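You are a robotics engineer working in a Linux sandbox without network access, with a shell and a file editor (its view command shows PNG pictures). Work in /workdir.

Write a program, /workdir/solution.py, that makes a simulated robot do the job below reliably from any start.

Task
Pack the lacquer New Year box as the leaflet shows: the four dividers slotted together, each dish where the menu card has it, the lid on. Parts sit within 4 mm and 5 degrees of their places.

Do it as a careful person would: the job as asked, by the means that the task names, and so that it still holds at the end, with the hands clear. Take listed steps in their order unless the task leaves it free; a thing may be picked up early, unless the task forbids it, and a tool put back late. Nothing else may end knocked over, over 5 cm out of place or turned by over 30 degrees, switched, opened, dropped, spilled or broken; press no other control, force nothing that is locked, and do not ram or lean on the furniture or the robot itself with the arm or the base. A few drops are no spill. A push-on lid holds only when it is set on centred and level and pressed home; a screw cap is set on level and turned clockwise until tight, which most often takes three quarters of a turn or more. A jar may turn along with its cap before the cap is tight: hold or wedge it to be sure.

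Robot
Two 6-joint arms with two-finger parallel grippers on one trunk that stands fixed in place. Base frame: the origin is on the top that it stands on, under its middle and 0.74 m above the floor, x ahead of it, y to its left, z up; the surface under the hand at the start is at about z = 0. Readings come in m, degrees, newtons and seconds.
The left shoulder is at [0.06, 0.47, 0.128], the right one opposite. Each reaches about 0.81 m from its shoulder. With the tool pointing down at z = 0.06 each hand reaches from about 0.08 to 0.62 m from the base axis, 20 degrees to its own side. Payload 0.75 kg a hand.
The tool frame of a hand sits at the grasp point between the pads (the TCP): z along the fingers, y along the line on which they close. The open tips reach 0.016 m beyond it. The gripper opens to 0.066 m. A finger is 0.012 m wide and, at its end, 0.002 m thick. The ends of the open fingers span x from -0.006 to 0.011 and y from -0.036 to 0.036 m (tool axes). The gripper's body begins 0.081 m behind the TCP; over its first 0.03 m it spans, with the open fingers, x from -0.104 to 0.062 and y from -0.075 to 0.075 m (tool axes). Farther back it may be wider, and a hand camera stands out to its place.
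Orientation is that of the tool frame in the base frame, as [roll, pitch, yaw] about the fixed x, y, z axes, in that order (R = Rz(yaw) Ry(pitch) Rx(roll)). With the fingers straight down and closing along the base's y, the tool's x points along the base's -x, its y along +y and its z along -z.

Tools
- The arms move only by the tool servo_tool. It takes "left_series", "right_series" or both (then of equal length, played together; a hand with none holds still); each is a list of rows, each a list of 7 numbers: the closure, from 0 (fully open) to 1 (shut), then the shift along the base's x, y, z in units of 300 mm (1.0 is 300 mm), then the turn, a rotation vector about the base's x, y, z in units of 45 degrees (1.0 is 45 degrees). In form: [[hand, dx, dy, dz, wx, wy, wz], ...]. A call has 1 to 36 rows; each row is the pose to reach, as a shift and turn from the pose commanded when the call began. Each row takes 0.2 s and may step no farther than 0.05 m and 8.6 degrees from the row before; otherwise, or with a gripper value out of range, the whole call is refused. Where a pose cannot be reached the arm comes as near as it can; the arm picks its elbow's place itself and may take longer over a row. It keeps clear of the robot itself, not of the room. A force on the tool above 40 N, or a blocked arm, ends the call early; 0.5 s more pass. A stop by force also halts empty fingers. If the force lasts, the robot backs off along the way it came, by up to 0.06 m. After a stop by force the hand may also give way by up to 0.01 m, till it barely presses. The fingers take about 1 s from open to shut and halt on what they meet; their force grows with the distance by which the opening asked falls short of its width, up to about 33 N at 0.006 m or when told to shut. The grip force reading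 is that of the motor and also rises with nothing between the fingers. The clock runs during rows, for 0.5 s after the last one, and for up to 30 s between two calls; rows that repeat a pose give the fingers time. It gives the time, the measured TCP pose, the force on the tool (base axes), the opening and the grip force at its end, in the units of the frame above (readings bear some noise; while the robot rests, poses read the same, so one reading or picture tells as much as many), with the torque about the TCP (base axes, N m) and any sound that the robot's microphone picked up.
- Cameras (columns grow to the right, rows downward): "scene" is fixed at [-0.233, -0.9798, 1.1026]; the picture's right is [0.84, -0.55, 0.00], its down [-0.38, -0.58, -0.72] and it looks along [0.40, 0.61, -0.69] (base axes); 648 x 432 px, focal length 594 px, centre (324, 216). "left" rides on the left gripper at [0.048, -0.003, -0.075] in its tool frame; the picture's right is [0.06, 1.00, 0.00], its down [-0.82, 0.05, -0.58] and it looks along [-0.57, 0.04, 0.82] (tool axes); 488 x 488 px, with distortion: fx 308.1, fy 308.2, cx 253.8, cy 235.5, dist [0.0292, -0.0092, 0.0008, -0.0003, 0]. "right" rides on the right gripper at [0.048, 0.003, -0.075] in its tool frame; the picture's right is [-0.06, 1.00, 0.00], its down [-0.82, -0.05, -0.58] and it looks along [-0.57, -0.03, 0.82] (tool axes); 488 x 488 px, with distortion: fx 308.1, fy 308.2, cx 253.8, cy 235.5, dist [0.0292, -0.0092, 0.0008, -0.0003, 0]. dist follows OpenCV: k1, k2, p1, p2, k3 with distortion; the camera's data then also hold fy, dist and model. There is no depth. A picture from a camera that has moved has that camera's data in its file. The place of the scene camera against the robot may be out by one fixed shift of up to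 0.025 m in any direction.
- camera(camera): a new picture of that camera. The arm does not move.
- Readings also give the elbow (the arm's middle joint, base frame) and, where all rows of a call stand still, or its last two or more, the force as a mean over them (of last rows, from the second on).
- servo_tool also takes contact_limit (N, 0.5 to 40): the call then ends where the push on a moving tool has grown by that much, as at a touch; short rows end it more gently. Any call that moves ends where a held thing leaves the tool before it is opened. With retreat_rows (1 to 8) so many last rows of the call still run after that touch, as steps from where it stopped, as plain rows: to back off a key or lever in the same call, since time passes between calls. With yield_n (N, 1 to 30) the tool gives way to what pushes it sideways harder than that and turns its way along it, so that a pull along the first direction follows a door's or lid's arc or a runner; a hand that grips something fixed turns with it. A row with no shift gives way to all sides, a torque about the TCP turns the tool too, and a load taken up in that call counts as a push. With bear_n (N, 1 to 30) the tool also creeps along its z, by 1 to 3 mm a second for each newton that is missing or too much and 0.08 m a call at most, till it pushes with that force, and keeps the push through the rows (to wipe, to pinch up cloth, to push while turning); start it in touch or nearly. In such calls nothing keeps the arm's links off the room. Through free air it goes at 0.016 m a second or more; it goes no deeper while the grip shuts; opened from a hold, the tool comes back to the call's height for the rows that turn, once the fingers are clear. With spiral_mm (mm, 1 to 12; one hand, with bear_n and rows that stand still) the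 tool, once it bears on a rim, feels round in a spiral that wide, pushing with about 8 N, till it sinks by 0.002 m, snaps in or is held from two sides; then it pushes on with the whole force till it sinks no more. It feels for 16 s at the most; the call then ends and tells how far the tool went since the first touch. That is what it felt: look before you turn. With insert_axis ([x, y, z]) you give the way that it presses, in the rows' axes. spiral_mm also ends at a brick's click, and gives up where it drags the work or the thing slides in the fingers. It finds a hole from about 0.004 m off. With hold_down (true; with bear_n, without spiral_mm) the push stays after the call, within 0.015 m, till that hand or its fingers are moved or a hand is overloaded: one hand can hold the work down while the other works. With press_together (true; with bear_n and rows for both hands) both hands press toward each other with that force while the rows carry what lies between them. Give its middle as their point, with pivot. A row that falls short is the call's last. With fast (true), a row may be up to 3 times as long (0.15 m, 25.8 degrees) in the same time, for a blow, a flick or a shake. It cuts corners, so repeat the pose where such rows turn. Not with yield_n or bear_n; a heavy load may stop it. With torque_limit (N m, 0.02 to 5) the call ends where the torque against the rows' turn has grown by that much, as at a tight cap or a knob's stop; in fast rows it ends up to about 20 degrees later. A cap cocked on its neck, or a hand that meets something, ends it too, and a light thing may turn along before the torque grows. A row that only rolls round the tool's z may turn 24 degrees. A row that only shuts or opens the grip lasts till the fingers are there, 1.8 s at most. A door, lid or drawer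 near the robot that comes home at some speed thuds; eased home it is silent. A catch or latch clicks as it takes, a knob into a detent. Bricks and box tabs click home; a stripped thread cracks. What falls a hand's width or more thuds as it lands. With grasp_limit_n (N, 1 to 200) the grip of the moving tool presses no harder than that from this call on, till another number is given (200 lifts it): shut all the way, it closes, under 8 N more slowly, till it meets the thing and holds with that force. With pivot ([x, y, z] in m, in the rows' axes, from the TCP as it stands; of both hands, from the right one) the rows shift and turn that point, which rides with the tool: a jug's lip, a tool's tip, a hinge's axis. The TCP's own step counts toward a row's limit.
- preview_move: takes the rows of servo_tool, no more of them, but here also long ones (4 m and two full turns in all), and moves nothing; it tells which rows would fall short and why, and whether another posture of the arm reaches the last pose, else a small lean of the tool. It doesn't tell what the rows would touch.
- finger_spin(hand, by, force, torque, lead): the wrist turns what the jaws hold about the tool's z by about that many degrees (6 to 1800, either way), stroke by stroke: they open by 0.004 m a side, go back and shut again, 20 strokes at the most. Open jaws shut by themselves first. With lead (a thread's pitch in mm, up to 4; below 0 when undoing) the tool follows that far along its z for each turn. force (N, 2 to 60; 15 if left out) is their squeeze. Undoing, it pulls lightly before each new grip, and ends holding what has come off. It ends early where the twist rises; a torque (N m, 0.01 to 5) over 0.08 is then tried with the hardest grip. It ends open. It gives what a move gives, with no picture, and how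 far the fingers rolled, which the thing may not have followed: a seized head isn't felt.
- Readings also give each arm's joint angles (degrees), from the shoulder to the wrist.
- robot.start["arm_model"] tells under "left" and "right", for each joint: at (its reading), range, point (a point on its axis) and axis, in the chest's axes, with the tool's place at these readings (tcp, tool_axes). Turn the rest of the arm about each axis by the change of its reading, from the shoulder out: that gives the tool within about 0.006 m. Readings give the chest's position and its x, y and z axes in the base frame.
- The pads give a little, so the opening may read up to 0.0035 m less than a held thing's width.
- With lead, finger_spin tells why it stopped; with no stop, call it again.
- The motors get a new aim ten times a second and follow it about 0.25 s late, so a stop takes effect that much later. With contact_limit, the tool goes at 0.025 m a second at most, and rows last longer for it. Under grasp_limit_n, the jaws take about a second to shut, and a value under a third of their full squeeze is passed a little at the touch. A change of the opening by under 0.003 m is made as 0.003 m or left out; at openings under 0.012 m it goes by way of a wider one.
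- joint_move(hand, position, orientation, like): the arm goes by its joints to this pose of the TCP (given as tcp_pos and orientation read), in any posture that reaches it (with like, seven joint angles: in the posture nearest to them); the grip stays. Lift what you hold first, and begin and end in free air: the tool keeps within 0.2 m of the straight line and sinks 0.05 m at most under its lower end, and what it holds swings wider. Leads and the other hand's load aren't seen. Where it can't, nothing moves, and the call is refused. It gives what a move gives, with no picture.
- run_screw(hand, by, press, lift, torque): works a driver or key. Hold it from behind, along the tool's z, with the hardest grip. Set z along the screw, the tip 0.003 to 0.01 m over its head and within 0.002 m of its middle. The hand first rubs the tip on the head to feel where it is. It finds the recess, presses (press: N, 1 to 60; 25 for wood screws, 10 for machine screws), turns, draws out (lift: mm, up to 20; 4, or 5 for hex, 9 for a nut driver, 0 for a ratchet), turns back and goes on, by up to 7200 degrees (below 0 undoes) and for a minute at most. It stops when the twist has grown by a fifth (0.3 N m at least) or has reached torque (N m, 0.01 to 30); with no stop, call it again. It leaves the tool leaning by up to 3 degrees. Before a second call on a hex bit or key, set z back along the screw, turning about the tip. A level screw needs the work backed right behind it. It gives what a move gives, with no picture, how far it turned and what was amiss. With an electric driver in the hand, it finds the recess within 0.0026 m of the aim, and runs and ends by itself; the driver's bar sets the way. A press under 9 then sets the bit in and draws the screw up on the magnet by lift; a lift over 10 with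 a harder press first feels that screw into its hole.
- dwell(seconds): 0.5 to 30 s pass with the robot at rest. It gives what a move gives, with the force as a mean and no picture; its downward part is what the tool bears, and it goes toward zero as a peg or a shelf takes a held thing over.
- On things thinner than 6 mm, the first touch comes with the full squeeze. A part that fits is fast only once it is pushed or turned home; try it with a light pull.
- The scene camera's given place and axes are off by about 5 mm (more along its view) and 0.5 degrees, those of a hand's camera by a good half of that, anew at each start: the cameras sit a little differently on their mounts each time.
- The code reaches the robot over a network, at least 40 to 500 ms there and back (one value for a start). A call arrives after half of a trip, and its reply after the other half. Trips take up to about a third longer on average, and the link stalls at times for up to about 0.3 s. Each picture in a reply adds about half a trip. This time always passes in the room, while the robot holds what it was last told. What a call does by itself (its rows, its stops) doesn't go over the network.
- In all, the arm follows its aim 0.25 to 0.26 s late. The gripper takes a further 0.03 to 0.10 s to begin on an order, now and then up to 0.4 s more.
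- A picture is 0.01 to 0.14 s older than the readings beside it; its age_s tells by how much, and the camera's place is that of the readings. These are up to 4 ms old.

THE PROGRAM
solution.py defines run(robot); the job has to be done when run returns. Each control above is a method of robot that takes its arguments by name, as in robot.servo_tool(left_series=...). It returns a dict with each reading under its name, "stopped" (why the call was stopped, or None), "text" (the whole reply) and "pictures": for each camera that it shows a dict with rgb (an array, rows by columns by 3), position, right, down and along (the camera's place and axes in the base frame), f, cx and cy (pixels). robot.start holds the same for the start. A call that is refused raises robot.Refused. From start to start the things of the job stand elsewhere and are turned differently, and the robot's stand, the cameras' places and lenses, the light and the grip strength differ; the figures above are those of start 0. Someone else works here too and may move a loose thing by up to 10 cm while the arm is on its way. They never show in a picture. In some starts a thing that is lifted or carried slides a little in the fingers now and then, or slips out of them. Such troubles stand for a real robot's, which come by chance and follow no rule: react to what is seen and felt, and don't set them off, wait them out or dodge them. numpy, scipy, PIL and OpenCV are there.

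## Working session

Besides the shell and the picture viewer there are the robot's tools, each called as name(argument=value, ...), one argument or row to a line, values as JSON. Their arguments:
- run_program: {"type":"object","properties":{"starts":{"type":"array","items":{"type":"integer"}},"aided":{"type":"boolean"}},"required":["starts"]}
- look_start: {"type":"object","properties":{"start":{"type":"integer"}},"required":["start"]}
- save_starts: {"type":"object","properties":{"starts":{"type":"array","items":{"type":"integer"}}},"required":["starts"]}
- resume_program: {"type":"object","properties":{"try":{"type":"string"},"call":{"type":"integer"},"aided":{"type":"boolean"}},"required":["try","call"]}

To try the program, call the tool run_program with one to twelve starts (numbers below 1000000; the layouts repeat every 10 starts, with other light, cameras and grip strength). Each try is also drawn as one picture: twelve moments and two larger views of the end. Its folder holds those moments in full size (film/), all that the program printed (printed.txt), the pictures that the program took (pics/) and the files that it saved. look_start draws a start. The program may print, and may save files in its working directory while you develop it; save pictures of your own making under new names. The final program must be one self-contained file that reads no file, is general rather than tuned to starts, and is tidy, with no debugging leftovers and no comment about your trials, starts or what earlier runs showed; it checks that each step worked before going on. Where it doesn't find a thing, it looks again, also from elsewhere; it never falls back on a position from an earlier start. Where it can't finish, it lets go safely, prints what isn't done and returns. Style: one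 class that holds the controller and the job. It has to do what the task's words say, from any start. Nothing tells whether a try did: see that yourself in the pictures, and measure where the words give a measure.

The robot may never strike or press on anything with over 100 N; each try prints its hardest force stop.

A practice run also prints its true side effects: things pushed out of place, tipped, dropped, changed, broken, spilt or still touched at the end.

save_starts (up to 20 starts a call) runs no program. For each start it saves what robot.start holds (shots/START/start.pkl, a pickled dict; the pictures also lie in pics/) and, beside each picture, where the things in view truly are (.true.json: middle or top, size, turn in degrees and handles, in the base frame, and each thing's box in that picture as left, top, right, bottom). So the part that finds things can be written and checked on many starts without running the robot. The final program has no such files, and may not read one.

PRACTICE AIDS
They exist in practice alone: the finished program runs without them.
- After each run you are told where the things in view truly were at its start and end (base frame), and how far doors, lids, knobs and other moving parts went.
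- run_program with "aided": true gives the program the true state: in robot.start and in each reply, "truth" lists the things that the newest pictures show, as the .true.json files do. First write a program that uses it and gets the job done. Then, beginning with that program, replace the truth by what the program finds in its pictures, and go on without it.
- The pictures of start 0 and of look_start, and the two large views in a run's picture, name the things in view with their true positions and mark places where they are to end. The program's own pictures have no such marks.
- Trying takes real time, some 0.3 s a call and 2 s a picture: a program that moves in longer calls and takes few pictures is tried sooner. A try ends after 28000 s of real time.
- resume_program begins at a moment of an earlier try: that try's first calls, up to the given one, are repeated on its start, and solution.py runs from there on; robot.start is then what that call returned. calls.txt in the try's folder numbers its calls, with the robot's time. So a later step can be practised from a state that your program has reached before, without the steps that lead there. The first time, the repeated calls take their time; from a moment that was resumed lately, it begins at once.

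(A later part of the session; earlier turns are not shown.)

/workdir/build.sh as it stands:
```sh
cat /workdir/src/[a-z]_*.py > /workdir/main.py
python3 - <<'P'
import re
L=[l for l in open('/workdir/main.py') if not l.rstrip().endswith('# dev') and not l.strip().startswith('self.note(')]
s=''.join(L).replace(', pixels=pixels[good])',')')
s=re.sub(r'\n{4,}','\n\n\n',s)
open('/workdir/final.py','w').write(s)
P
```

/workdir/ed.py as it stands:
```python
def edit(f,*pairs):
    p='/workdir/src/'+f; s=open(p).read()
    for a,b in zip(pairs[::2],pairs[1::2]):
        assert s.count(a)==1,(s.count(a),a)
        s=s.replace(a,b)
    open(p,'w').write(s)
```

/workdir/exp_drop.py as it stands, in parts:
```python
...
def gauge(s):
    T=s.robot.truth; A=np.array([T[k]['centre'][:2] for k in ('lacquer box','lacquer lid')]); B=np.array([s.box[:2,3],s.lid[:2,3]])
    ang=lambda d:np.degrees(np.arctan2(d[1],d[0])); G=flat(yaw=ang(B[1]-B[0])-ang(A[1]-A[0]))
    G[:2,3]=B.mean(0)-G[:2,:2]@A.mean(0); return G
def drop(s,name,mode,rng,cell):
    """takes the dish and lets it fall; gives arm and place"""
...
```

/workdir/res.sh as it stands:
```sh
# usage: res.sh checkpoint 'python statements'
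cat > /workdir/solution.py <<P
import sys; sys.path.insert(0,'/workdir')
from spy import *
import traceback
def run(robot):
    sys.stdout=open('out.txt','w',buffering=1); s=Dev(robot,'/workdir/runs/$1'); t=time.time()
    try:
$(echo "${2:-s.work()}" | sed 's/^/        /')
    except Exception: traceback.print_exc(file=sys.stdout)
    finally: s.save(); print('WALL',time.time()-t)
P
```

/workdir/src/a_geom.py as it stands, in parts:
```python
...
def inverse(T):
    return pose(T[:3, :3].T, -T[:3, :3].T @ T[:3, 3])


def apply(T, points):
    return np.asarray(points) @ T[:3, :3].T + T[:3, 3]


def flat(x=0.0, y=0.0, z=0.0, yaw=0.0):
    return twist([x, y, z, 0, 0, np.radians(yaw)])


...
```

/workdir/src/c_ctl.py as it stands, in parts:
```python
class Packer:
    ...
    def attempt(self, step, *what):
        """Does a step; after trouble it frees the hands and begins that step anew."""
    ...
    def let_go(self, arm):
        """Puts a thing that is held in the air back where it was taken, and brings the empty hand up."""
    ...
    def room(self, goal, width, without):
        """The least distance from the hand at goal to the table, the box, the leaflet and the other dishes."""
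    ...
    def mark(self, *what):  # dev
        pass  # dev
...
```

```bash
cd /workdir; cat src/a_geom.py
```

```text
"""Packs the lacquer New Year box: four dividers, nine dishes as on the menu card, the lid.

The arms' readings are some degrees off, so each arm first calibrates itself on its own pictures
of the box and the lid. Every part is then measured from close by before it is gripped or set down.
"""
from collections import Counter
from contextlib import suppress
from itertools import islice, product
from types import SimpleNamespace as Record

import cv2
import numpy as np
from scipy.optimize import linear_sum_assignment
from scipy.spatial.transform import Rotation

HANDS = ("left", "right")
JOINTS = [0, 1, 3, 4, 5, 6]
OPEN, TIP = 0.066, 0.016
ROW_UNITS = np.array([0.3] * 3 + [np.pi / 4] * 3)
MOUNTS = {"left": [0.048, -0.003, -0.075, -0.48941, -0.46269, 1.45936],
          "right": [0.048, 0.003, -0.075, -0.46869, -0.49862, 1.57512]}
SIGHT = np.array([-0.4, 0, 0.917])
ERROR_SPREAD = np.r_[np.radians([1, 1, 1, 4, 4, 4]), 0.002, 0.002, 0.004, [0.005] * 3, [0.006] * 3, [0.008] * 3]
# Outline of a finger as its own camera sees it: tool axes, y counted from the pad.
FINGER = np.array([[9.4, -0.1, 14.6], [0.3, -0.2, 15.4], [-27.8, 7.4, -62.5], [-27.8, 97.4, -62.5],
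                   [18.4, 80.6, -29.5], [18.4, 20.6, -29.5], [9.2, 1.3, 16.9]]) * 1e-3

BOX_HALF, BOX_INNER, BOX_TOP, BOX_STRIPE, BOX_FLOOR = 0.106, 0.1006, 0.052, 0.043, 0.006
LID_LINE, LID_TOP, KNOB_TOP, LID_SEAT = 0.0955, 0.0138, 0.036, 0.046
DISH_RADIUS, DISH_INNER, DISH_RIM, DISH_MIDDLE, DISH_WAIST = 0.023, 0.0205, 0.034, 0.0185, 0.0075
# A dish's rings about its middle: the foot, the end of the taper, the rim's outer and inner edge.
DISH_RINGS = np.array([[(radius * np.cos(a), radius * np.sin(a), z - DISH_MIDDLE) for a in np.radians(range(0, 360, 10))]
                       for radius, z in ((0.017, 0), (0.023, 0.018), (0.023, DISH_RIM), (DISH_INNER, DISH_RIM))])
DIVIDER = np.array([0.004, 0.199, 0.024])
SLOT, CELL, RACK_FLOOR = 0.0334, 0.0672, 0.005
RACK = {-0.045: "gold", -0.015: "gold", 0.015: "black", 0.045: "black"}
SEATS = [(SLOT, 0, BOX_FLOOR, 0), (-SLOT, 0, BOX_FLOOR, 0), (0, SLOT, BOX_FLOOR, 90), (0, -SLOT, BOX_FLOOR, 90)]
CELLS = [(row * CELL, column * CELL, BOX_FLOOR) for row in (1, 0, -1) for column in (1, 0, -1)]
ORDER = (2, 1, 0, 5, 4, 3, 8, 7, 6)
DIVIDER_GRIP, DISH_GRIP, KNOB_GRIP = 0.0032, 0.0447, 0.031
# Grips on a divider that the arm's own foot forces off its middle: distance from the middle, outward lean.
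OFF_CENTRE = ((0.015, 15), (0.03, 20), (0.045, 15), (0.045, 30), (0.055, 15), (0.055, 30), (0.062, 30), (0.069, 15),
              (0.069, 30), (0.076, 15), (0.076, 30), (0.083, 15))
# Ways to shift and turn a part that rests on an edge of its seat: x, y, yaw.
WIGGLES = ((0, 0.0015, 1), (0, -0.0015, -1), (0.0015, 0.001, 0), (-0.0015, -0.001, 0), (0, -0.002, 2), (0, 0.002, -2))
# Views over the dishes' side of the table: the point looked at; yaw, pitch, roll and distance.
TABLE_VIEWS = (
    ((0.25, 0.03), (-100, 15, 0, 0.28)), ((0.25, 0.15), (-50, 20, 0, 0.3)), ((0.4, 0.15), (0, 15, 0, 0.3)),
    ((0.44, 0.05), (-45, 5, 8, 0.25)), ((0.25, 0.17), (-130, 25, 0, 0.24)), ((0.2, 0.3), (0, 30, 0, 0.32)),
    ((0.4, 0.3), (0, 30, 0, 0.32)), ((0.15, 0.05), (0, 15, 0, 0.32)), ((0.2, 0.05), (-90, 15, 0, 0.32)),
    ((0.25, 0.35), (-135, 30, 0, 0.32)), ((0.5, 0.25), (-135, 30, 0, 0.32)), ((0.55, -0.05), (-45, 15, 0, 0.32)))
# Views round one place: yaw, counted from the arm's own direction, and pitch.
ROUND_VIEWS = ((0, 20), (100, 5), (30, -10), (-100, 5), (-50, 25), (150, 10), (-150, 10), (60, 20))
SEARCH_PLACES = [np.array([x, y]) for x in (0.17, 0.39, 0.55) for y in (-0.33, -0.11, 0.11, 0.33)]
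TRIES = 6
DISH_SQUEEZE = 8
PLANAR = [0.003, 0.003, 0.0004, 0.002, 0.002, 0.02]
OUTWARD = np.array([[0, 1, 0], [-1, 0, 0], [0, -1, 0], [1, 0, 0]])
# A dish from above: the colours of its rim, of the shaded ring inside that, and of the food.
DISHES = {
    "bean": [226, 226, 220, 92, 93, 87, 61, 60, 58],
    "chestnut": [106, 127, 181, 47, 51, 67, 186, 163, 70],
    "fish cake": [114, 165, 106, 52, 71, 42, 184, 135, 146],
    "kelp": [211, 196, 88, 100, 88, 31, 100, 101, 73],
    "lotus root": [216, 155, 92, 174, 139, 108, 209, 197, 169],
    "omelette": [147, 112, 157, 103, 81, 59, 230, 218, 130],
    "pea": [216, 182, 186, 107, 90, 70, 106, 153, 63],
    "prawn": [95, 174, 168, 48, 86, 77, 144, 153, 128],
    "roe": [178, 173, 161, 122, 73, 55, 168, 80, 48],
}
# Its disc on the menu card: the colours of the ring and of the spot, in percent of the card's.
DISCS = {
    "bean": [108, 110, 114, 26, 25, 28],
    "chestnut": [29, 40, 78, 101, 77, 27],
    "fish cake": [33, 64, 40, 108, 58, 80],
    "kelp": [112, 101, 35, 31, 34, 30],
    "lotus root": [103, 58, 31, 109, 109, 100],
    "omelette": [51, 38, 73, 109, 97, 42],
    "pea": [109, 75, 92, 51, 80, 36],
    "prawn": [29, 78, 86, 110, 57, 39],
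    "roe": [72, 79, 84, 114, 46, 32],
}


class Trouble(Exception):
    """A step that could not be done."""


# ---------------------------------------------------------------- poses and kinematics

def pose(rotation, position):
    T = np.eye(4)
    T[:3, :3], T[:3, 3] = rotation, position
    return T


def twist(x):
    return pose(cv2.Rodrigues(np.array(x[3:6], float))[0], x[:3])


def untwist(T):
    return np.r_[T[:3, 3], cv2.Rodrigues(T[:3, :3].copy())[0].ravel()]


def inverse(T):
    return pose(T[:3, :3].T, -T[:3, :3].T @ T[:3, 3])


def apply(T, points):
    return np.asarray(points) @ T[:3, :3].T + T[:3, 3]


def flat(x=0.0, y=0.0, z=0.0, yaw=0.0):
    return twist([x, y, z, 0, 0, np.radians(yaw)])


def heading(T):
    return np.degrees(np.arctan2(-T[0, 1], T[1, 1]))


def wrap(angle):
    return (angle + 180) % 360 - 180


def level(T, z=0.0):
    return flat(T[0, 3], T[1, 3], z, heading(T))


def facing(axis, position=(0, 0, 0)):
    """A frame with its z along axis and its y level."""
    axis = axis / np.linalg.norm(axis)
    side = np.cross([1e-6, 2e-6, 1], axis)
    side /= np.linalg.norm(side)
    return pose(np.column_stack([np.cross(side, axis), side, axis]), position)


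def directions(count):
    """Unit vectors spread evenly over the sphere."""
    k = np.arange(count) + 0.5
    z = 1 - 2 * k / count
    return np.column_stack([np.sqrt(1 - z * z) * np.cos(2.4 * k), np.sqrt(1 - z * z) * np.sin(2.4 * k), z])


def extent(T, points):
    """Half the side of the square about T on which each point lies, seen from above."""
    return abs(apply(inverse(T), points)[..., :2]).max(-1)


def hand_pose(position, yaw=0.0, pitch=0.0, roll=0.0):
    """Fingers down; at yaw 0 they close along y and the camera looks ahead."""
    turn = Rotation.from_euler("ZYX", [yaw, pitch, roll], degrees=True).as_matrix()
    return pose(turn @ np.diag([-1.0, 1.0, -1.0]), position)


def gap(A, B):
    """Shift and rotation vector from A to B in base axes."""
    return np.r_[B[:3, 3] - A[:3, 3], Rotation.from_matrix(B[:3, :3] @ A[:3, :3].T).as_rotvec()]


def apart(A, B):
    return np.linalg.norm(A[:2, 3] - B[:2, 3])


def pinch(point, yaw, pitch, depth):
    """The hand's pose with the middle of the pads at point and the tips that much deeper."""
    return hand_pose(point, yaw, pitch) @ flat(-0.004, 0, depth - TIP)


def dish_pinch(dish, yaw, lean):
    return pinch(dish[:3, 3] + [0, 0, DISH_RIM - 0.007], yaw, lean, 0.008)


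def knob_pinch(lid):
    return pinch(apply(lid, [0, 0, KNOB_TOP - 0.008]), heading(lid) + 45, 0, 0.01)


def along(divider):
    """The hand's yaw, of the two along a divider, that suits the wrist better."""
    return min((heading(divider) + 90, heading(divider) - 90), key=lambda yaw: abs(wrap(yaw - 30)))


def hand_outline(width):
    """Points on the fingers' outer edges, on the camera and under the gripper's body."""
    fingers = [[x, side * (width / 2 + 0.002 + 0.42 * h), TIP - h] for h in np.arange(0, 0.08, 0.003)
               for x in (-0.36 * h, 0.0045, 0.0095 + 0.2 * h) for side in (1, -1)]
    body = [[x, y, -0.081] for x in np.linspace(-0.104, 0.062, 12) for y in np.linspace(-0.075, 0.075, 7)]
    return np.array(fingers + body + [[x, y, -0.1 + 0.58 * x] for x in (0.05, 0.07) for y in (-0.025, 0, 0.025)])


def make_arm(start, name):
    model, chest = start["arm_model"][name], np.array(start["chest position"])
    axes = np.array(model["axis"], float)[JOINTS]
    axes /= np.linalg.norm(axes, axis=1)[:, None]
    points = np.array(model["point"])[JOINTS] + chest
    screws = np.zeros((6, 4, 4))
    for screw, axis, point in zip(screws, axes, points):
        screw[:3, :3], screw[:3, 3] = np.cross(np.eye(3), axis), -np.cross(axis, point)
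    tool = pose(Rotation.from_matrix(np.array(model["tool_axes"]).T).as_matrix(), np.array(model["tcp"]) + chest)
    arm = Record(
        name=name, home=np.radians(model["at"])[JOINTS], limits=np.radians(model["range"])[JOINTS],
        axes=axes, points=points, screws=screws, tool=tool, closure=0.0, held=None, span=0.0, taken=None,
        errors=np.zeros(18), calibrated=False,
        lag=np.r_[0, 0, 0.008, np.zeros(9), np.radians([0, -0.85, -0.3, -0.8, -0.4, 0]),
                  np.radians([0.13, 0.95, 0.45, 0.12, 0.2, 0.15])],
        lag_cov=np.diag(np.r_[[0.003] * 3, np.radians([1.0] * 3 + [0.1] * 6 + [0.3] * 6),
                              np.radians([0.05, 0.2, 0.12, 0.05, 0.06, 0.06])] ** 2))
    arm.offsets, arm.mount, arm.base = arm_errors(arm, arm.errors)
    return arm


def outward(arm, place):
    """The yaw of the direction from the arm's shoulder to place."""
    return np.degrees(np.arctan2(place[1] - arm.points[0, 1], place[0] - arm.points[0, 0]))


def arm_errors(arm, x):
    """Joint offsets, camera mount and the stand's misplacement, from their 18 numbers."""
    foot = flat(*arm.points[0, :2])
    return x[:6], twist(x[6:12]) @ twist(MOUNTS[arm.name]), foot @ twist(x[12:18]) @ inverse(foot)


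def chain(arm, q):
    """Tool pose, joint axes and points on them, for one or many postures."""
    angle = (np.asarray(q) - arm.home)[..., None, None]
    steps = np.eye(4) + np.sin(angle) * arm.screws + (1 - np.cos(angle)) * (arm.screws @ arm.screws)
    frames = [steps[..., 0, :, :]]
    for joint in range(1, 6):
        frames.append(frames[-1] @ steps[..., joint, :, :])
    frames = np.stack(frames, -3)
    axes = (frames[..., :3, :3] @ arm.axes[..., None])[..., 0]
    points = (frames[..., :3, :3] @ arm.points[..., None])[..., 0] + frames[..., :3, 3]
    return frames[..., 5, :, :] @ arm.tool, axes, points


def jacobian(T, axes, points):
    return np.vstack([np.cross(axes, T[:3, 3] - points).T, axes.T])


def tool_pose(arm, q=None):
    return arm.base @ chain(arm, (arm.q if q is None else q) + arm.offsets)[0]


def posture(arm, goal, seed):
    """Joint readings at which the tool truly is at goal, or None."""
    q, goal = seed.copy(), inverse(arm.base) @ goal
    for _ in range(40):
        state = chain(arm, q + arm.offsets)
        miss = gap(state[0], goal)
        if abs(miss).max() < 1e-6:
            return q
        J = jacobian(*state)
        step = np.linalg.solve(J.T @ J + 1e-6 * np.eye(6), J.T @ miss)
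        q += step * min(1, 0.4 / abs(step).max())
    return None


def reach(arm, goal, margin=3.0):
    """A posture for goal that keeps clear of the joints' limits and of a stretched elbow or wrist, or None."""
    for seed in (arm.q, arm.home):
        q = posture(arm, goal, seed)
        if q is not None:
            q[5] = (q[5] + np.pi) % (2 * np.pi) - np.pi
            room = np.degrees(np.minimum(q - arm.limits[:, 0], arm.limits[:, 1] - q))
            if room.min() > margin and np.degrees(q[[2, 4]]).min() > 15 + 2 * margin:
                return q
    return None


def route(arm, goal, end, shares):
    """Postures on the straight way to goal; a held thing only turns about the vertical through its middle."""
    here, centre = tool_pose(arm), np.zeros(3) if arm.held is None else arm.held[:3, 3]
    wound = np.degrees((end - arm.q)[[0, 5]] @ arm.axes[[0, 5], 2])
    turn = wound + wrap(heading(goal) - heading(here) - wound)
    rest = gap(here, flat(yaw=-turn) @ goal)[3:]
    for t in shares:
        middle = arm.q + t * (end - arm.q)
        T = tool_pose(arm, middle) if arm.held is None else flat(yaw=t * turn) @ twist(np.r_[0, 0, 0, t * rest]) @ here
        T[:3, 3] = (1 - t) * apply(here, centre) + t * apply(goal, centre) - T[:3, :3] @ centre
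        q = posture(arm, T, middle)
        yield middle if q is None else q


def lag_matrix(arm, q):
    """How the command leads the joints: by a fixed offset of the tool, a drift and gravity's pull."""
    T, axes, points = chain(arm, q)
    lever = (np.cross((points[4] + T[:3, 3]) / 2 - points, [0, 0, -1.0]) * axes).sum(1) / 0.3
    frame = np.eye(6)
    frame[3:, 3:] = T[:3, :3]
    return np.hstack([-np.linalg.solve(jacobian(T, axes, points), frame), np.eye(6), np.diag(lever)])
```

```bash
cd /workdir; cat src/b_vision.py; cat spy.py dev_solution.py exp_drop.py
```

```text
# ---------------------------------------------------------------- pictures

def make_view(picture, arm):
    """A hand camera's picture with its lens, its pose and the part that the fingers leave free."""
    rgb = cv2.GaussianBlur(np.asarray(picture["rgb"], np.float32), (0, 0), 0.6)
    red, green, blue = rgb.transpose(2, 0, 1)
    view = Record(
        rgb=rgb, red=red - (green + blue) / 2, redness=(red - np.maximum(green, blue)) / (red + 25),
        yellow=np.minimum(red, green) - blue,
        focal=np.array([picture["f"], picture.get("fy", picture["f"])]),
        centre=np.array([picture["cx"], picture["cy"]]), lens=picture.get("dist", np.zeros(5)),
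        q=arm.q.copy(), tool=tool_pose(arm), T=tool_pose(arm) @ arm.mount, free=np.ones(red.shape, np.uint8))
    for side in (1, -1):
        outline = apply(inverse(arm.mount), (FINGER + [0, arm.width / 2, 0]) * [1, side, 1])
        cv2.fillPoly(view.free, [project(view, outline).round().astype(np.int32)], 0)
    view.free = cv2.erode(view.free, np.ones((9, 9) if arm.calibrated else (25, 25), np.uint8))
    return view


def project(view, points):
    depth = np.maximum(points[..., 2], 1e-3)
    x, y = points[..., 0] / depth, points[..., 1] / depth
    r2 = np.minimum(x * x + y * y, 2.0)
    k1, k2, p1, p2, k3 = view.lens
    scale = 1 + r2 * (k1 + r2 * (k2 + r2 * k3))
    bent = [x * scale + 2 * p1 * x * y + p2 * (r2 + 2 * x * x), y * scale + p1 * (r2 + 2 * y * y) + 2 * p2 * x * y]
    return np.stack(bent, -1) * view.focal + view.centre


def sample(image, pixels):
    pixels = np.clip(pixels, -1e4, 1e4).astype(np.float32)
    return cv2.remap(image, pixels[..., 0], pixels[..., 1], cv2.INTER_CUBIC, borderMode=cv2.BORDER_REPLICATE)


def is_free(view, pixels):
    rows, columns = view.free.shape
    u, v = np.moveaxis(np.round(np.clip(pixels, -1e4, 1e4)).astype(int), -1, 0)
    inside = (u >= 2) & (u < columns - 2) & (v >= 2) & (v < rows - 2)
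    return inside & (view.free[np.clip(v, 0, rows - 1), np.clip(u, 0, columns - 1)] > 0)


def lookup(view, image, points):
    """The image's values at a grid of base-frame points, and which of them are in sight."""
    local = apply(inverse(view.T), points)
    pixels = project(view, local)
    return sample(image, pixels), is_free(view, pixels) & (local[..., 2] > 0.02)


def grid(half, cell):
    axis = np.arange(-round(half / cell), round(half / cell) + 1) * cell
    return np.stack([*np.meshgrid(axis, axis, indexing="ij"), np.zeros((len(axis),) * 2)], -1)


def block(centre, half, heights, cell):
    return np.concatenate([(grid(half, cell) + [centre[0], centre[1], z]).reshape(-1, 3) for z in heights])


def edge_field(image, least):
    """Per pixel, an edge's direction as a vector of the doubled angle; it is nearly 1 long for a clear edge."""
    dx, dy = (np.atleast_3d(cv2.Scharr(image, -1, *order)) / 32 for order in ((0, 1), (1, 0)))
    field = np.dstack([(dx * dx - dy * dy).sum(2), 2 * (dx * dy).sum(2)])
    return np.float32(field / ((dx * dx + dy * dy).sum(2, keepdims=True) + least ** 2))


def best_match(score, places, cell, half, template, yaws, border):
    """The level pose at which template(x, y) fits the overhead map best, and how well."""
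    best, inner = (-np.inf, None), (slice(round(border / cell), -round(border / cell)),) * 2
    for yaw in yaws:
        x, y, _ = np.moveaxis(apply(flat(yaw=-yaw), grid(half, cell)), -1, 0)
        weights = template(x, y).astype(np.float32)
        match = cv2.filter2D(score.astype(np.float32), -1, weights, borderType=cv2.BORDER_CONSTANT)[inner]
        index = np.unravel_index(match.argmax(), match.shape)
        if match[index] / abs(weights).sum() > best[0]:
            best = (match[index] / abs(weights).sum(), flat(*places[inner][index][:2], 0, yaw))
    return best


def edge(points, tangents, image, kind, least, sigma):
    """Model points on an edge: kind is +1 or -1 for a step, 0 for any colour step, 2 for a thin line."""
    return Record(points=points, tangents=tangents, image=image, kind=kind, least=least, sigma=sigma)


def segment(a, b, count):
    a, b = np.array(a, float), np.array(b, float)
    along = (np.arange(count) + 0.5)[:, None] / count
    return a + along * (b - a), np.tile((b - a) / np.linalg.norm(b - a), (count, 1))


def square(half, z, cut=0.004):
    """The four sides of a square, in the order of OUTWARD."""
    return [segment(out * half + np.cross(out, [0, 0, half - cut]) + [0, 0, z],
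                    out * half - np.cross(out, [0, 0, half - cut]) + [0, 0, z], 30) for out in OUTWARD]


def trace(view, line, T, span):
    """Searches across a model edge, span pixels either way, for its place in the picture."""
    local = apply(T, line.points)
    pixels = project(view, local)
    along = project(view, local + 1e-3 * line.tangents @ T[:3, :3].T) - pixels
    normals = along[:, ::-1] * [1, -1] / (np.linalg.norm(along, axis=1)[:, None] + 1e-12)
    steps = np.arange(-span - 3, span + 3.1, 0.5)
    probes = pixels[:, None] + normals[:, None] * steps[:, None]
    profile, free = sample(line.image, probes), is_free(view, probes)
    free, steps = free[:, 10:] & free[:, :-10], steps[5:-5]
    if line.kind == 2:
        strength = (profile[:, 5:-5] + (profile[:, 4:-6] + profile[:, 6:-4]) / 2
                    - profile[:, 10:] - profile[:, :-10]) / 2
    else:
        strength = profile[:, 7:-3] - profile[:, 3:-7]
        strength = strength * line.kind if line.kind else np.linalg.norm(strength, axis=2)
    strength = strength * free
    peak = np.clip((strength * (1 - 0.3 * (steps / span) ** 2)).argmax(1), 1, len(steps) - 2)
    index = np.arange(len(peak))
    before, top, after = (strength[index, peak + k] for k in (-1, 0, 1))
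    offset = steps[peak] + 0.25 * np.clip((before - after) / np.minimum(before - 2 * top + after, -1e-6), -2, 2)
    visible = (local[:, 2] > 0.02) & free[:, len(steps) // 2]
    found = visible & (top > line.least) & (top >= np.maximum(before, after))
    return pixels + normals * offset[:, None], normals, found & free[index, peak - 1] & free[index, peak + 1], visible


def fit(view, guess, model, spread, spans):
    """Fits a model's edges to the picture; spread says how far the pose may leave the guess."""
    start, x, spread = inverse(view.T) @ guess, np.zeros(6), np.array(spread, float)
    for span in spans:
        T, parts, visible = start @ twist(x), [], 0
        for line in model(view, inverse(T)[:3, 3], span):
            pixels, normals, found, shown = trace(view, line, T, span)
            count, visible = found.sum(), visible + shown.sum()
            parts.append((line.points[found], normals[found], pixels[found],
                          np.full(count, 1 / (line.sigma * np.sqrt(1 + count / 2.5))),
                          np.full(count, max(1.5 * line.sigma, 0.4, span / 4))))
        if sum(len(part[0]) for part in parts) < 6:
            return Record(pose=guess, count=0, share=0.0)
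        points, normals, pixels, weights, slack = (np.concatenate(column) for column in zip(*parts))
        for _ in range(4):
            T = start @ twist(x)
            misses = [((project(view, apply(T @ twist(d), points)) - pixels) * normals).sum(1)
                      for d in np.eye(7, 6, -1) * 1e-6]
            miss = misses[0]
            weight = weights / np.sqrt(1 + (miss / slack) ** 2) ** (1.5 if span < 4 else 1)
            A = (np.array(misses[1:]) - miss).T / 1e-6 * weight[:, None]
            x = x - np.linalg.solve(A.T @ A + np.diag(spread ** -2.0), A.T @ (miss * weight) + x / spread ** 2)
    good = abs(miss) < 2 * slack
    basis, root = np.linalg.qr(A)
    return Record(pose=view.T @ start @ twist(x), count=int(good.sum()), share=good.sum() / max(visible, 1),
                  q=view.q, local=T, root=root, rest=basis.T @ (miss * weight), pixels=pixels[good])


# ---------------------------------------------------------------- the things

def box_edges(view, eye, span):
    if span > 3:
        return [edge(*side, view.redness, 1, 0.2, 0.8) for side in square(BOX_INNER, BOX_TOP)]
    lines = [edge(*side, view.red, 1, 15, 0.4) for side in square(BOX_INNER, BOX_TOP)]
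    for out, rim, stripe in zip(OUTWARD, square(BOX_HALF, BOX_TOP), square(BOX_HALF, BOX_STRIPE)):
        if eye @ out < BOX_HALF - 0.002:
            lines.append(edge(*rim, view.rgb, 0, 25, 0.35))
        elif eye @ out - BOX_HALF > 0.35 * (eye[2] - BOX_TOP):
            lines.append(edge(*stripe, view.yellow, 2, 8, 0.4))
    return lines


def lid_edges(view, eye, span):
    return [edge(*side, view.yellow, 2, 4, 0.2) for side in square(LID_LINE, LID_TOP, 0.008)]


def spot_box(view, centre, half):
    """Rough pose of the box: a red square at the height of its rim."""
    places = grid(half, 0.005) + [centre[0], centre[1], BOX_TOP]
    redness, seen = lookup(view, view.redness, places)

    def template(x, y):
        size = np.maximum(abs(x), abs(y))
        return (size < 0.098) * np.where(size > 0.07, 1.0, 0.3) - 0.7 * ((size > 0.106) & (size < 0.13))

    return best_match(np.clip((redness - 0.2) / 0.1, -1, 1) * seen, places, 0.005, 0.18, template,
                      range(-45, 45, 5), 0.05)


def spot_lid(view, centre, half, z=0.0):
    """Rough pose of the lid: its gold line, with the red knob in the middle."""
    places = grid(half, 0.003) + [centre[0], centre[1], z + LID_TOP]
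    ridge = view.yellow - cv2.medianBlur(np.clip(view.yellow + 64, 0, 255).astype(np.uint8), 9) + 64.0
    thin, seen = lookup(view, cv2.dilate(np.clip(ridge / 15 - 0.3, 0, 1), np.ones((5, 5))), places)
    dark = np.clip(1.5 - lookup(view, view.yellow, places)[0] / 15, -1, 1)
    knob = cv2.dilate(cv2.blur(np.float32(lookup(view, view.redness, places + [0, 0, 0.022])[0] > 0.25), (5, 5)),
                      np.ones((7, 7)))
    thin = cv2.GaussianBlur(thin * seen * (cv2.blur(dark, (9, 9)) > -0.3), (0, 0), 1.0)
    best = (0.0, None)
    for yaw in np.arange(-45, 45, 3.0):
        x, y, _ = np.moveaxis(apply(flat(yaw=-yaw), grid(0.145, 0.003)), -1, 0)
        weights = np.float32(abs(np.maximum(abs(x), abs(y)) - LID_LINE) < 0.003)
        match = cv2.filter2D(thin, -1, weights / weights.sum(), borderType=cv2.BORDER_CONSTANT) * knob
        index = np.unravel_index(match.argmax(), match.shape)
        if match[index] > best[0]:
            best = (match[index], flat(*places[index][:2], z, yaw))
    return best


def spot_dishes(view, frame, half, least):
    """The dishes that stand on the frame's plane, around its origin: circles of the right size and colours."""
    cell = 0.001
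    places = apply(frame, grid(half + 0.026, cell) + [0, 0, DISH_RIM])
    image, seen = lookup(view, np.log(view.rgb + 30), places)
    field = edge_field(image, 0.04) * cv2.erode(np.uint8(seen), np.ones((3, 3)))[..., None]
    x, y, _ = np.moveaxis(grid(0.026, cell), -1, 0)
    radius = np.hypot(x, y) + 1e-9
    ring = sum(np.exp(-((radius - r) / 0.001) ** 2) for r in (DISH_INNER, DISH_RADIUS))
    shapes = (x * x - y * y) / radius ** 2, 2 * x * y / radius ** 2
    score = cv2.matchTemplate(field, np.float32(np.dstack(shapes * ring / ring.sum())), cv2.TM_CCORR)
    dishes = []
    for i, j in np.argwhere(((score == cv2.dilate(score, np.ones((41, 41)))) & (score > least))[1:-1, 1:-1]) + 1:
        a, b, c = np.array([score[i - 1:i + 2, j], score[i, j - 1:j + 2]]).T
        T = frame @ flat(*(np.array([i, j]) - len(score) // 2 + (a - c) / (2 * (a - 2 * b + c) - 1e-9)) * cell)
        kinds = dish_kinds(view, T)
        if kinds is not None and kinds.min() < 7:
            dishes.append(Record(pose=T, score=score[i, j], kinds=kinds))
    return dishes


def bearing(view, T):
    """A dish seen at T, as a sighting that tells only the direction to the middle of its rim."""
    local, rim = inverse(view.T) @ T, np.array([0, 0, DISH_RIM])
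    ray = rim - inverse(local)[:3, 3]
    across = np.cross(np.eye(3), ray / np.linalg.norm(ray)) / 0.0007
    root = np.vstack([across @ np.hstack([np.eye(3), -np.cross(np.eye(3), rim)]), np.zeros((3, 6))])
    return Record(q=view.q, local=local, root=root, rest=np.zeros(6))


def dish_kinds(view, T):
    """How unlike each kind of dish the thing at T looks, or None if too little of it is in sight."""
    angle = np.linspace(0, 2 * np.pi, 48, endpoint=False)
    zones = ([0.021, 0.022], [0.017, 0.0183, 0.0195], np.sqrt(np.linspace(0.06, 0.94, 8)) * 0.015)
    colours = []
    for radii in zones:
        x, y = np.outer(radii, np.cos(angle)), np.outer(radii, np.sin(angle))
        values, seen = lookup(view, view.rgb, apply(T, np.stack([x, y, 0 * x + DISH_RIM], -1)))
        if seen.mean() < 0.7:
            return None
        colours.append(np.log(np.maximum(values[seen], 0) + 20).mean(0))
    difference = np.array(colours) - np.log(np.reshape(list(DISHES.values()), (-1, 3, 3)) + 20)
    lightness = difference.mean(2, keepdims=True)
    exposure = lightness.mean(1, keepdims=True)
    parts = (difference - lightness) / 0.1, (lightness - exposure) / 0.25, exposure / 0.35
    return np.sqrt(sum((part ** 2).sum((1, 2)) for part in parts))


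def dish_sketch(axis, distance):
    """The edges that a dish shows from that distance along z, one millimetre to the pixel."""
    rings = apply(facing(axis), DISH_RINGS)
    rings = np.int32((rings[..., 1::-1] * distance / (distance + rings[..., 2:]) / 0.001 + 33) * 16)
    sketch = cv2.fillConvexPoly(np.zeros((67, 67), np.uint8), cv2.convexHull(np.vstack(rings)), 120, cv2.LINE_AA, 4)
    if abs(axis[2]) > 0.2:
        cv2.fillConvexPoly(sketch, rings[0 if axis[2] > 0 else 3], 240, cv2.LINE_AA, 4)
    field = edge_field(cv2.GaussianBlur(np.float32(sketch), (0, 0), 0.7), 30)
    return field / np.linalg.norm(field, axis=2).sum()


def glaze(image, name):
    """How like this dish's outside each pixel of a logarithmic image is, from 0 to 1, in any light."""
    colour = np.log(np.array(DISHES[name][:3]) + 30)
    hue, hues = colour - colour.mean(), image - image.mean(2, keepdims=True)
    nearest = np.clip(hues @ hue / (hue @ hue), 0.6, 2.5)[..., None] * hue
    unlike = np.linalg.norm(hues - nearest, axis=2) / (0.07 + 0.3 * np.linalg.norm(nearest, axis=2))
    shade = np.maximum(colour.mean() - image.mean(2) - 0.5, 0) / 0.3
    return np.float32(np.exp(-unlike ** 2 - shade ** 2))


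def match_dish(views, name, box, places, axes):
    """Among these middles and axes, the pose at which a dish's sketch and glaze fit the views best, and how well."""
    centre = places.mean(0)
    half = round(np.linalg.norm(places - centre, axis=1).max(), 3) + 0.035
    total, cover = np.zeros((len(axes), len(places))), np.full(len(places), 0.5)
    for view in views:
        eye = view.T[:3, 3]
        frame, distance = facing(centre - eye, centre), np.linalg.norm(centre - eye)
        points = apply(frame, grid(half, 0.001))
        image, seen = lookup(view, np.log(view.rgb + 30), points)
        at_rim = points + (eye - points) * np.maximum((BOX_TOP - points[..., 2:]) / (eye[2] - points[..., 2:]), 0)
        inside = extent(box, centre) < BOX_HALF
        seen &= (points[..., 2] > BOX_TOP) | ((extent(box, at_rim) < (BOX_INNER if inside else BOX_HALF)) == inside)
        if seen.mean() > 0.2:
            field = edge_field(image, 0.04) * cv2.erode(np.uint8(seen), np.ones((3, 3)))[..., None]
            local = apply(inverse(frame), places)
            pixels = (local[:, 1::-1] * distance / (distance + local[:, 2:]) / 0.001 + len(field) // 2)[None]
            cover += sample(cv2.blur(np.float32(seen), (51, 51)), pixels)[0]
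            total += 0.35 * sample(cv2.blur(glaze(image, name) * seen, (27, 27)), pixels)
            for scores, axis in zip(total, axes @ frame[:3, :3]):
                scores += sample(cv2.matchTemplate(field, dish_sketch(axis, distance), cv2.TM_CCORR), pixels - 33)[0]
    axis, place = np.unravel_index((total / cover).argmax(), total.shape)
    return Record(pose=facing(axes[axis], places[place]), score=total[axis, place] / cover[place])


def read_menu(view, y):
    """The dishes' names, row by row from the card's top left, or None; the card stands about at y."""
    for depth in (0.6, 0.64, 0.56, 0.69):
        down, right, _ = np.moveaxis(grid(0.24, 0.002), -1, 0)
        image, seen = lookup(view, view.rgb, np.stack([depth - 0.45 * down, y - right, 0.1 - 0.89 * down], -1))
        image, radius = np.log(np.maximum(image, 0) + 20), np.linalg.norm(grid(0.024, 0.002), axis=2)

        def mean(values, low, high):
            kernel = np.float32((radius >= low) & (radius < high))
            return cv2.filter2D(np.float32(values), -1, kernel / kernel.sum())

        ring, card = mean(image, 0.01, 0.0155), mean(image, 0.0205, 0.0245)
        uneven = (mean(image ** 2, 0.01, 0.0155) - ring ** 2).sum(2) + 5 * (1 - mean(seen, 0, 0.0245))
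        colours = np.dstack([ring - card, mean(image, 0, 0.005) - card])
        spots = []
        for disc in DISCS.values():
            unlike = ((colours - np.log(np.array(disc) / 100)) ** 2).sum(2) + 3 * uneven
            spots.append([*np.unravel_index(unlike.argmin(), unlike.shape), unlike.min()])
        spots = np.array(spots)
        rows = np.argsort(spots[:, 0]).reshape(3, 3)
        order = np.concatenate([row[np.argsort(spots[row, 1])] for row in rows])
        lattice = np.array([[1, row, column, row * column] for row in range(3) for column in range(3)])
        steps = np.linalg.lstsq(lattice, spots[order, :2], rcond=None)[0]
        if spots[:, 2].max() < 0.5 and abs(lattice @ steps - spots[order, :2]).max() < 3 and steps[1, 0] > 20:
            return [list(DISCS)[k] for k in order]
    return None


def divider_edges(colour):
    """The model of a divider's top face; the divider stands along y with its foot at the origin."""
    x, y, z = DIVIDER * [0.5, 0.5, 1]

    def model(view, eye, span):
        image = view.rgb[..., 1] if colour == "gold" else -view.rgb[..., 0]
        return [edge(*segment([side * x, side * (end - 1) * y / 2, z], [side * x, side * (end + 1) * y / 2, z], 20),
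                     image, 1, 8, 0.4) for side in (1, -1) for end in (1, -1)]

    return model


def divider_outline(view, eye, span):
    """The model of a black divider in the box: the far edge of its top, against the red."""
    side = -np.sign(eye[0])
    x, y, z = DIVIDER * [0.5 * side, 0.5 * side, 1]
    return [edge(*segment([x, (end - 1) * y / 2, z], [x, (end + 1) * y / 2, z], 20), -view.redness, 1, 0.08, 0.4)
            for end in (1, -1)]


def lengthwise(view, T, colour, span):
    """How far a divider lies along its length from T, by its ends and a gold one's slots; and how clearly."""
    step = 0.00025
    y = np.arange(-0.11 - span, 0.11 + span, step)
    points = np.stack(np.broadcast_arrays(np.array([-0.001, 0, 0.001])[:, None], y, DIVIDER[2]), -1)
    profile, seen = lookup(view, np.log(view.rgb + 30), apply(T, points))
    profile, seen = profile.mean(0), seen.all(0)
    shifts = np.arange(-span, span, step)

    def mean(centre, width):
        index = np.round((shifts + centre - y[0]) / step).astype(int)[:, None] + np.arange(-width, width + 1)
        return np.where(seen[index].all(1)[:, None], profile[index].mean(1), np.nan)

    score = np.zeros(len(shifts))
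    for end in (DIVIDER[1] / 2, -DIVIDER[1] / 2):
        jump = mean(end + 0.001 * np.sign(end), 4) - mean(end - 0.001 * np.sign(end), 4)
        score += np.nan_to_num(np.sqrt(np.maximum(jump[:, 2] if colour == "gold" else jump.mean(1), 0)))
    for slot in (SLOT, -SLOT) if colour == "gold" else ():
        dip = np.minimum(mean(slot - 0.0065, 6), mean(slot + 0.0065, 6)) - mean(slot, 14)
        score += np.nan_to_num(np.sqrt(np.maximum(dip[:, 1], 0)))
    return shifts[score.argmax()], score.max()


def spot_dividers(view, near, half, yaws, slots, squares):
    """Rough pose of a row of dividers, light or dark against the rack; slots maps their places to their colours."""
    places = grid(half + 0.13, 0.002) + [near[0], near[1], RACK_FLOOR + DIVIDER[2]]
    green, seen = lookup(view, np.log(view.rgb[..., 1] + 20) * 44, places)
    ridge = np.clip((green - cv2.medianBlur(np.uint8(np.clip(green, 0, 255)), 15)) / 10, -1, 1)
    for T in squares:
        seen &= extent(T, places) > BOX_HALF + 0.012

    def template(x, y):
        gold = abs(y) < 0.065
        black = -1.0 * (abs(y) < 0.1) - 1.0 * (abs(abs(y) - 0.09) < 0.01) + 2.0 * (abs(abs(y) - 0.109) < 0.007)
        return sum((abs(x - at) < 0.0025) * (gold if colour == "gold" else black) for at, colour in slots.items())

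    return best_match(ridge * seen, places, 0.002, 0.13, template, yaws, 0.13)
import os,sys,pickle,time; sys.path.insert(0,'/workdir')
import main
from main import *
np.set_printoptions(precision=2,suppress=True,linewidth=200)
U=np.r_[[1e3]*3,[57.3]*3]
class Spy:
    def __init__(s,robot,n=0): s.r=robot; s.start=robot.start; s.n=n; s.log=[]; s.truth={t['name']:t for t in robot.start.get('truth') or []}; s.Refused=robot.Refused; s.t=0; s.seen=[]
    def __getattr__(s,k):
        def f(**kw):
            o=getattr(s.r,k)(**kw); s.n+=1; s.t=o.get('time',s.t)
            s.log.append((s.n,k,kw,{a:b for a,b in o.items() if a!='pictures'}))
            if o.get('truth'): s.seen=o['truth']
            for t in o.get('truth') or []: s.truth[t['name']]=t
            if k not in('camera','preview_move'):
                odd=[l for l in o['text'].split('\n') if l and not l.startswith(('stops so far','left_','right_','time','chest','left joints','right joints','truth'))]
                odd=[l for l in odd if 'stops so far' not in l]
                if odd or o['stopped']: print('NOTE',s.n,odd)
            return o
        return f
class Dev(Packer):
    def __init__(s,robot,resume=None):
        if resume:
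            n,d=pickle.load(open(resume,'rb')); s.shifts,s.missed=Counter(),flat(.3,.1); s.__dict__.update(d); s.robot=Spy(robot,n)
        else:
            s.shots=[]; super().__init__(Spy(robot)); s.shots=[]
    def look(s,arm):
        o=s.robot.camera(camera=arm.name); p=o['pictures'][arm.name]
        s.shots.append(dict(n=s.robot.n,hand=arm.name,pic={k:v for k,v in p.items() if k!='rgb'},q=arm.q.copy(),width=arm.width,errors=arm.errors.copy(),cal=arm.calibrated,base=arm.base.copy(),held=None if arm.held is None else arm.held.copy(),truth=o.get('truth')))
        f=s.shots[-1]['file']=os.path.abspath('s%03d_%s.png'%(s.robot.n,arm.name[0])); cv2.imwrite(f,np.asarray(p['rgb'])[:,:,::-1])
        if getattr(s,'tell',None): show_truth(s,*s.tell)
        return make_view(p,arm)
    def note(s,*w): print(s.robot.n,*[round(float(x),4) if isinstance(x,(float,np.floating)) else x for x in w])
    def mark(s,name):
        s.skip+=1
        pickle.dump((s.robot.n,{k:v for k,v in s.__dict__.items() if k!='robot'}),open('ck_%s.pkl'%('survey' if s.skip==2 else s.skip),'wb')); print('MARK',s.skip,name,s.robot.n,'t=%.0f'%s.robot.t)
        if 'divider' in name: show_truth(s,'divider')
        if 'check' in name: show_truth(s,'dish')
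        if 'lid on' in name: show_truth(s,'lid')
    def save(s):
        pickle.dump(dict(shots=s.shots,arms=s.arms,log=s.robot.log,state={k:v for k,v in s.__dict__.items() if k not in('robot','shots')}),open('log.pkl','wb'))

def cal(a): return 'dq %s mount %s base %s'%(np.degrees(a.offsets),a.errors[6:12]*U,a.errors[12:]*U)
def show_truth(s,*keys):
    B=s.robot.truth.get('lacquer box')
    for t in s.robot.seen if B else ():
        if any(k in t['name'] for k in keys):
            T=inverse(flat(*B['centre'][:2],0,B['yaw']+90))@flat(*t['centre'],t['yaw']+90)
            if abs(T[:2,3]).max()<.13 or t['foot_top_z'][0]>.007 or t['tilt']: print('   TRUE',t['name'],T[:3,3]*1e3,round(heading(T)),'tilt',t['tilt'],t['foot_top_z'])
import sys; sys.path.insert(0,'/workdir')
from spy import *
import traceback
def run(robot):
    sys.stdout=open('out.txt','w',buffering=1); s=Dev(robot); t=time.time()
    try: s.work()
    except Exception: traceback.print_exc(file=sys.stdout)
    finally: s.save(); print('WALL',time.time()-t)
from spy import *
import traceback
def gauge(s):
    T=s.robot.truth; A=np.array([T[k]['centre'][:2] for k in ('lacquer box','lacquer lid')]); B=np.array([s.box[:2,3],s.lid[:2,3]])
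    ang=lambda d:np.degrees(np.arctan2(d[1],d[0])); G=flat(yaw=ang(B[1]-B[0])-ang(A[1]-A[0]))
    G[:2,3]=B.mean(0)-G[:2,:2]@A.mean(0); return G
def drop(s,name,mode,rng,cell):
    """takes the dish and lets it fall; gives arm and place"""
    if name not in s.dishes: s.find_dish(name)
    plan=s.plan_dish(name,s.box@cell)
    if mode=='box' and plan.target[2,3]==0:
        s.take_dish(plan.arm,name,plan.take); s.set_dish(plan.arm,name,plan.put,plan.target); plan=s.plan_dish(name,s.box@cell)
    arm=plan.arm; src=s.dishes[name]; s.take_dish(arm,name,plan.take)
    for _ in range(200):
        if mode=='box': p=apply(s.box,np.r_[rng.uniform(-.105,.105,2),0]); T=hand_pose([p[0],p[1],rng.uniform(.1,.12)],heading(tool_pose(arm))+rng.uniform(-40,40),plan.take.lean+rng.uniform(-10,10))
        else:
            p=src[:3,3]+np.r_[rng.uniform(-.05,.05,2),0]
            if min([apart(flat(*p),T) for n,T in s.dishes.items() if n!=name]+[1])<.07 and _<150: continue
            T=hand_pose([p[0],p[1],rng.uniform(.085,.12)],heading(tool_pose(arm))+rng.uniform(-60,60),plan.take.lean+(rng.uniform(55,70) if plan.take.lean<0 else -rng.uniform(55,75)))
        if reach(arm,T,5) is not None: break
    s.move(arm,s.above(arm,tool_pose(arm),.12)); arm.held=None; s.move(arm,T); s.fingers(arm,OPEN); s.robot.dwell(seconds=1)
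    s.move(arm,s.above(arm,tool_pose(arm),.15)); s.dishes.pop(name)
    return arm,T[:3,3]
def collect(s):
    rng=np.random.default_rng(int(os.getcwd().split('start')[-1])); s.drops=[]
    for st in [(s.survey_right,),(s.survey_menu,)]+[(s.pack_divider,k) for k in range(4)]:
        s.attempt(*st); s.mark(st[0].__name__[5:] if st[0].__name__!='pack_divider' else 'div')
        if s.skip==2: G=s.G=gauge(s)
    s.attempt(s.survey_dishes); s.skip=99; s.mark('dishes seen')
    modes=list(rng.permutation(['pack']*2+['table']*5))+['box']*2
    for number,mode in zip(ORDER,modes):
        name=s.menu[number]
        try:
            if mode=='pack': s.attempt(s.pack_dish,number); continue
            arm,p=drop(s,name,mode,rng,flat(*CELLS[number])); first=len(s.shots)
            out=np.degrees(np.arctan2(*(p[:2]-arm.points[0,:2])[::-1]))
            s.inspect(arm,p,(out,10,0,.26)); t=s.robot.truth[name+' dish']; q=apply(G,t['centre'])
            for a in ((out+100,5,0,.2),(out-100,5,0,.2),(out+30,-20,0,.2),(out-50,30,0,.2)): s.inspect(arm,q,a)
            t=s.robot.truth[name+' dish']; q=apply(G,t['centre'])
            print('DROP',name,mode,p,q,'box',apply(inverse(s.box),q),t['tilt'],t['yaw'])
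            s.drops.append(dict(name=name,mode=mode,at=p,truth=t,centre=q,shots=list(range(first,len(s.shots))),box=s.box.copy(),others={**s.dishes,**{n:s.box@c for n,c in s.packed.items()}}))
            s.dishes[name]=flat(*q[:2],max(q[2]-.019,0))
        except (Trouble,s.robot.Refused) as e:
            print('TROUBLE',e)
            for arm in s.arms.values(): s.let_go(arm)
```

```bash
cd /workdir; grep -n "room.min() > margin" src_023/a_geom.py; python3 - <<'P'
from ed import edit
edit('a_geom.py',"if room.min() > margin and np.degrees(q[[2, 4]]).min() > 15 + 2 * margin:","if room.min() > margin and (np.degrees(q[[2, 4]]) > [15 + 2 * margin, 5 + margin]).all():")
P
sh build.sh; sh res.sh 021_start54/ck_9.pkl 'main.DISH_SQUEEZE=20; s.attempt(s.pack_dish,5)'; cat solution.py; grep MARK runs/021_start54/out.txt
```

```text
232:            if room.min() > margin and np.degrees(q[2]) > 15 + 2 * margin:
import sys; sys.path.insert(0,'/workdir')
from spy import *
import traceback
def run(robot):
    sys.stdout=open('out.txt','w',buffering=1); s=Dev(robot,'/workdir/runs/021_start54/ck_9.pkl'); t=time.time()
    try:
        main.DISH_SQUEEZE=20; s.attempt(s.pack_dish,5)
    except Exception: traceback.print_exc(file=sys.stdout)
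    finally: s.save(); print('WALL',time.time()-t)
MARK 1 find the box and the lid 23 t=46
MARK 2 read the menu card 25 t=51
MARK 3 fit divider 1 96 t=138
MARK 4 fit divider 2 147 t=200
MARK 5 fit divider 3 194 t=262
MARK 6 fit divider 4 243 t=326
MARK 7 fill cell 3 of the menu card 341 t=450
MARK 8 fill cell 2 of the menu card 422 t=531
MARK 9 fill cell 1 of the menu card 509 t=616
```

resume_program(
  try="021_start54",
  call=509,
  aided=true,
)

```text
start 54: the program ran to its end; ended at 660 s after 46 calls; force stops 0; side effects: none; picture: runs/024_start54/film.png
truly, at the start (base frame, m): lacquer box middle [0.32, -0.134, 0.026], turned -93.0 degrees; gold divider middle [0.194, -0.446, 0.017], turned -81.0 degrees; black divider middle [0.253, -0.437, 0.017], turned -81.0 degrees; gold divider middle [0.224, -0.442, 0.017], turned -81.0 degrees; black divider middle [0.283, -0.433, 0.017], turned -81.0 degrees; bean dish middle [0.347, 0.032, 0.019], turned -96.0 degrees; chestnut dish middle [0.145, 0.208, 0.019], turned -67.0 degrees; pea dish middle [0.433, 0.118, 0.019], turned -4.0 degrees; fish cake dish middle [0.142, -0.018, 0.019], turned -2.0 degrees; prawn dish middle [0.527, 0.218, 0.019], turned 99.0 degrees; omelette dish middle [0.166, 0.084, 0.019], turned 139.0 degrees; kelp dish middle [0.43, 0.037, 0.019], turned 141.0 degrees; lotus root dish middle [0.256, 0.178, 0.019], turned -166.0 degrees; roe dish middle [0.334, 0.109, 0.019], turned -133.0 degrees; lacquer lid middle [0.46, -0.457, 0.018], turned -88.0 degrees; leaflet middle [0.622, -0.048, 0.133], turned -84.0 degrees
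truly, at the end (base frame, m): lacquer box middle [0.32, -0.134, 0.026], turned -93.0 degrees; gold divider middle [0.354, -0.135, 0.018], turned 87.0 degrees; black divider middle [0.322, -0.099, 0.018], turned 177.0 degrees; gold divider middle [0.286, -0.131, 0.018], turned -93.0 degrees; black divider middle [0.319, -0.167, 0.018], turned 177.0 degrees; bean dish middle [0.347, 0.032, 0.019], turned -96.0 degrees; chestnut dish middle [0.145, 0.208, 0.019], turned -67.0 degrees; pea dish middle [0.433, 0.118, 0.019], turned -4.0 degrees; fish cake dish middle [0.142, -0.018, 0.019], turned -2.0 degrees; prawn dish middle [0.527, 0.218, 0.019], turned 99.0 degrees; omelette dish middle [0.317, -0.2, 0.025], turned 15.0 degrees; kelp dish middle [0.39, -0.07, 0.025], turned 36.0 degrees; lotus root dish middle [0.388, -0.136, 0.025], turned 164.0 degrees; roe dish middle [0.384, -0.206, 0.025], turned 96.0 degrees; lacquer lid middle [0.46, -0.457, 0.018], turned -88.0 degrees; spinner nut middle [0.237, 0.45, 0.013], turned -90.0 degrees
```

```bash
cd /workdir; cat > exp_rec.py <<'P'
from exp_drop import *
def tell(s,name):
    s.robot.camera(camera='scene'); t=s.robot.truth[name+' dish']; q=apply(s.G,t['centre'])
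    print('  TRUTH',name,q*1e3,'box',apply(inverse(s.box),q)*1e3,'tilt',t['tilt'],'listed',any(u['name']==t['name'] for u in s.robot.seen))
def rec(s,seed,modes,first=0):
    rng=np.random.default_rng(seed)
    for number,mode in list(zip(ORDER,modes))[first:]:
        name=s.menu[number]
        try:
            if mode in 'bt':
                arm,p=drop(s,name,dict(b='box',t='table')[mode],rng,flat(*CELLS[number])); s.missed=flat(*p)
                print('DROP',name,number,mode); tell(s,name); s.mark('dropped')
            s.attempt(s.pack_dish,number); print('PACKED',name); tell(s,name); s.mark('packed')
        except (Trouble,s.robot.Refused) as e:
            print('FAILED',name,e); tell(s,name)
            for arm in s.arms.values(): s.let_go(arm)
            t=s.robot.truth[name+' dish']; q=apply(s.G,t['centre'])
            return
def full(s,modes):
    for st in [(s.survey_right,),(s.survey_menu,)]+[(s.pack_divider,k) for k in range(4)]:
        s.attempt(*st); s.mark(st[0].__name__[5:] if st[0].__name__!='pack_divider' else 'div')
        if s.skip==2: s.G=gauge(s)
    s.attempt(s.survey_dishes); s.skip=99; s.mark('dishes seen')
    rec(s,int(os.getcwd().split('start')[-1]),modes)
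P
grep -H "dishes seen" runs/023*/out.txt; sh res.sh 023_start66/ck_100.pkl 'import exp_rec; exp_rec.rec(s,1,"tbt")'
```

```text
runs/023_start60/out.txt:MARK 100 dishes seen 262 t=470
runs/023_start61/out.txt:MARK 100 dishes seen 269 t=412
runs/023_start62/out.txt:MARK 100 dishes seen 266 t=397
runs/023_start63/out.txt:MARK 100 dishes seen 272 t=450
runs/023_start65/out.txt:MARK 100 dishes seen 241 t=380
runs/023_start66/out.txt:MARK 100 dishes seen 238 t=330
runs/023_start67/out.txt:MARK 100 dishes seen 247 t=403
runs/023_start68/out.txt:MARK 100 dishes seen 253 t=476
```

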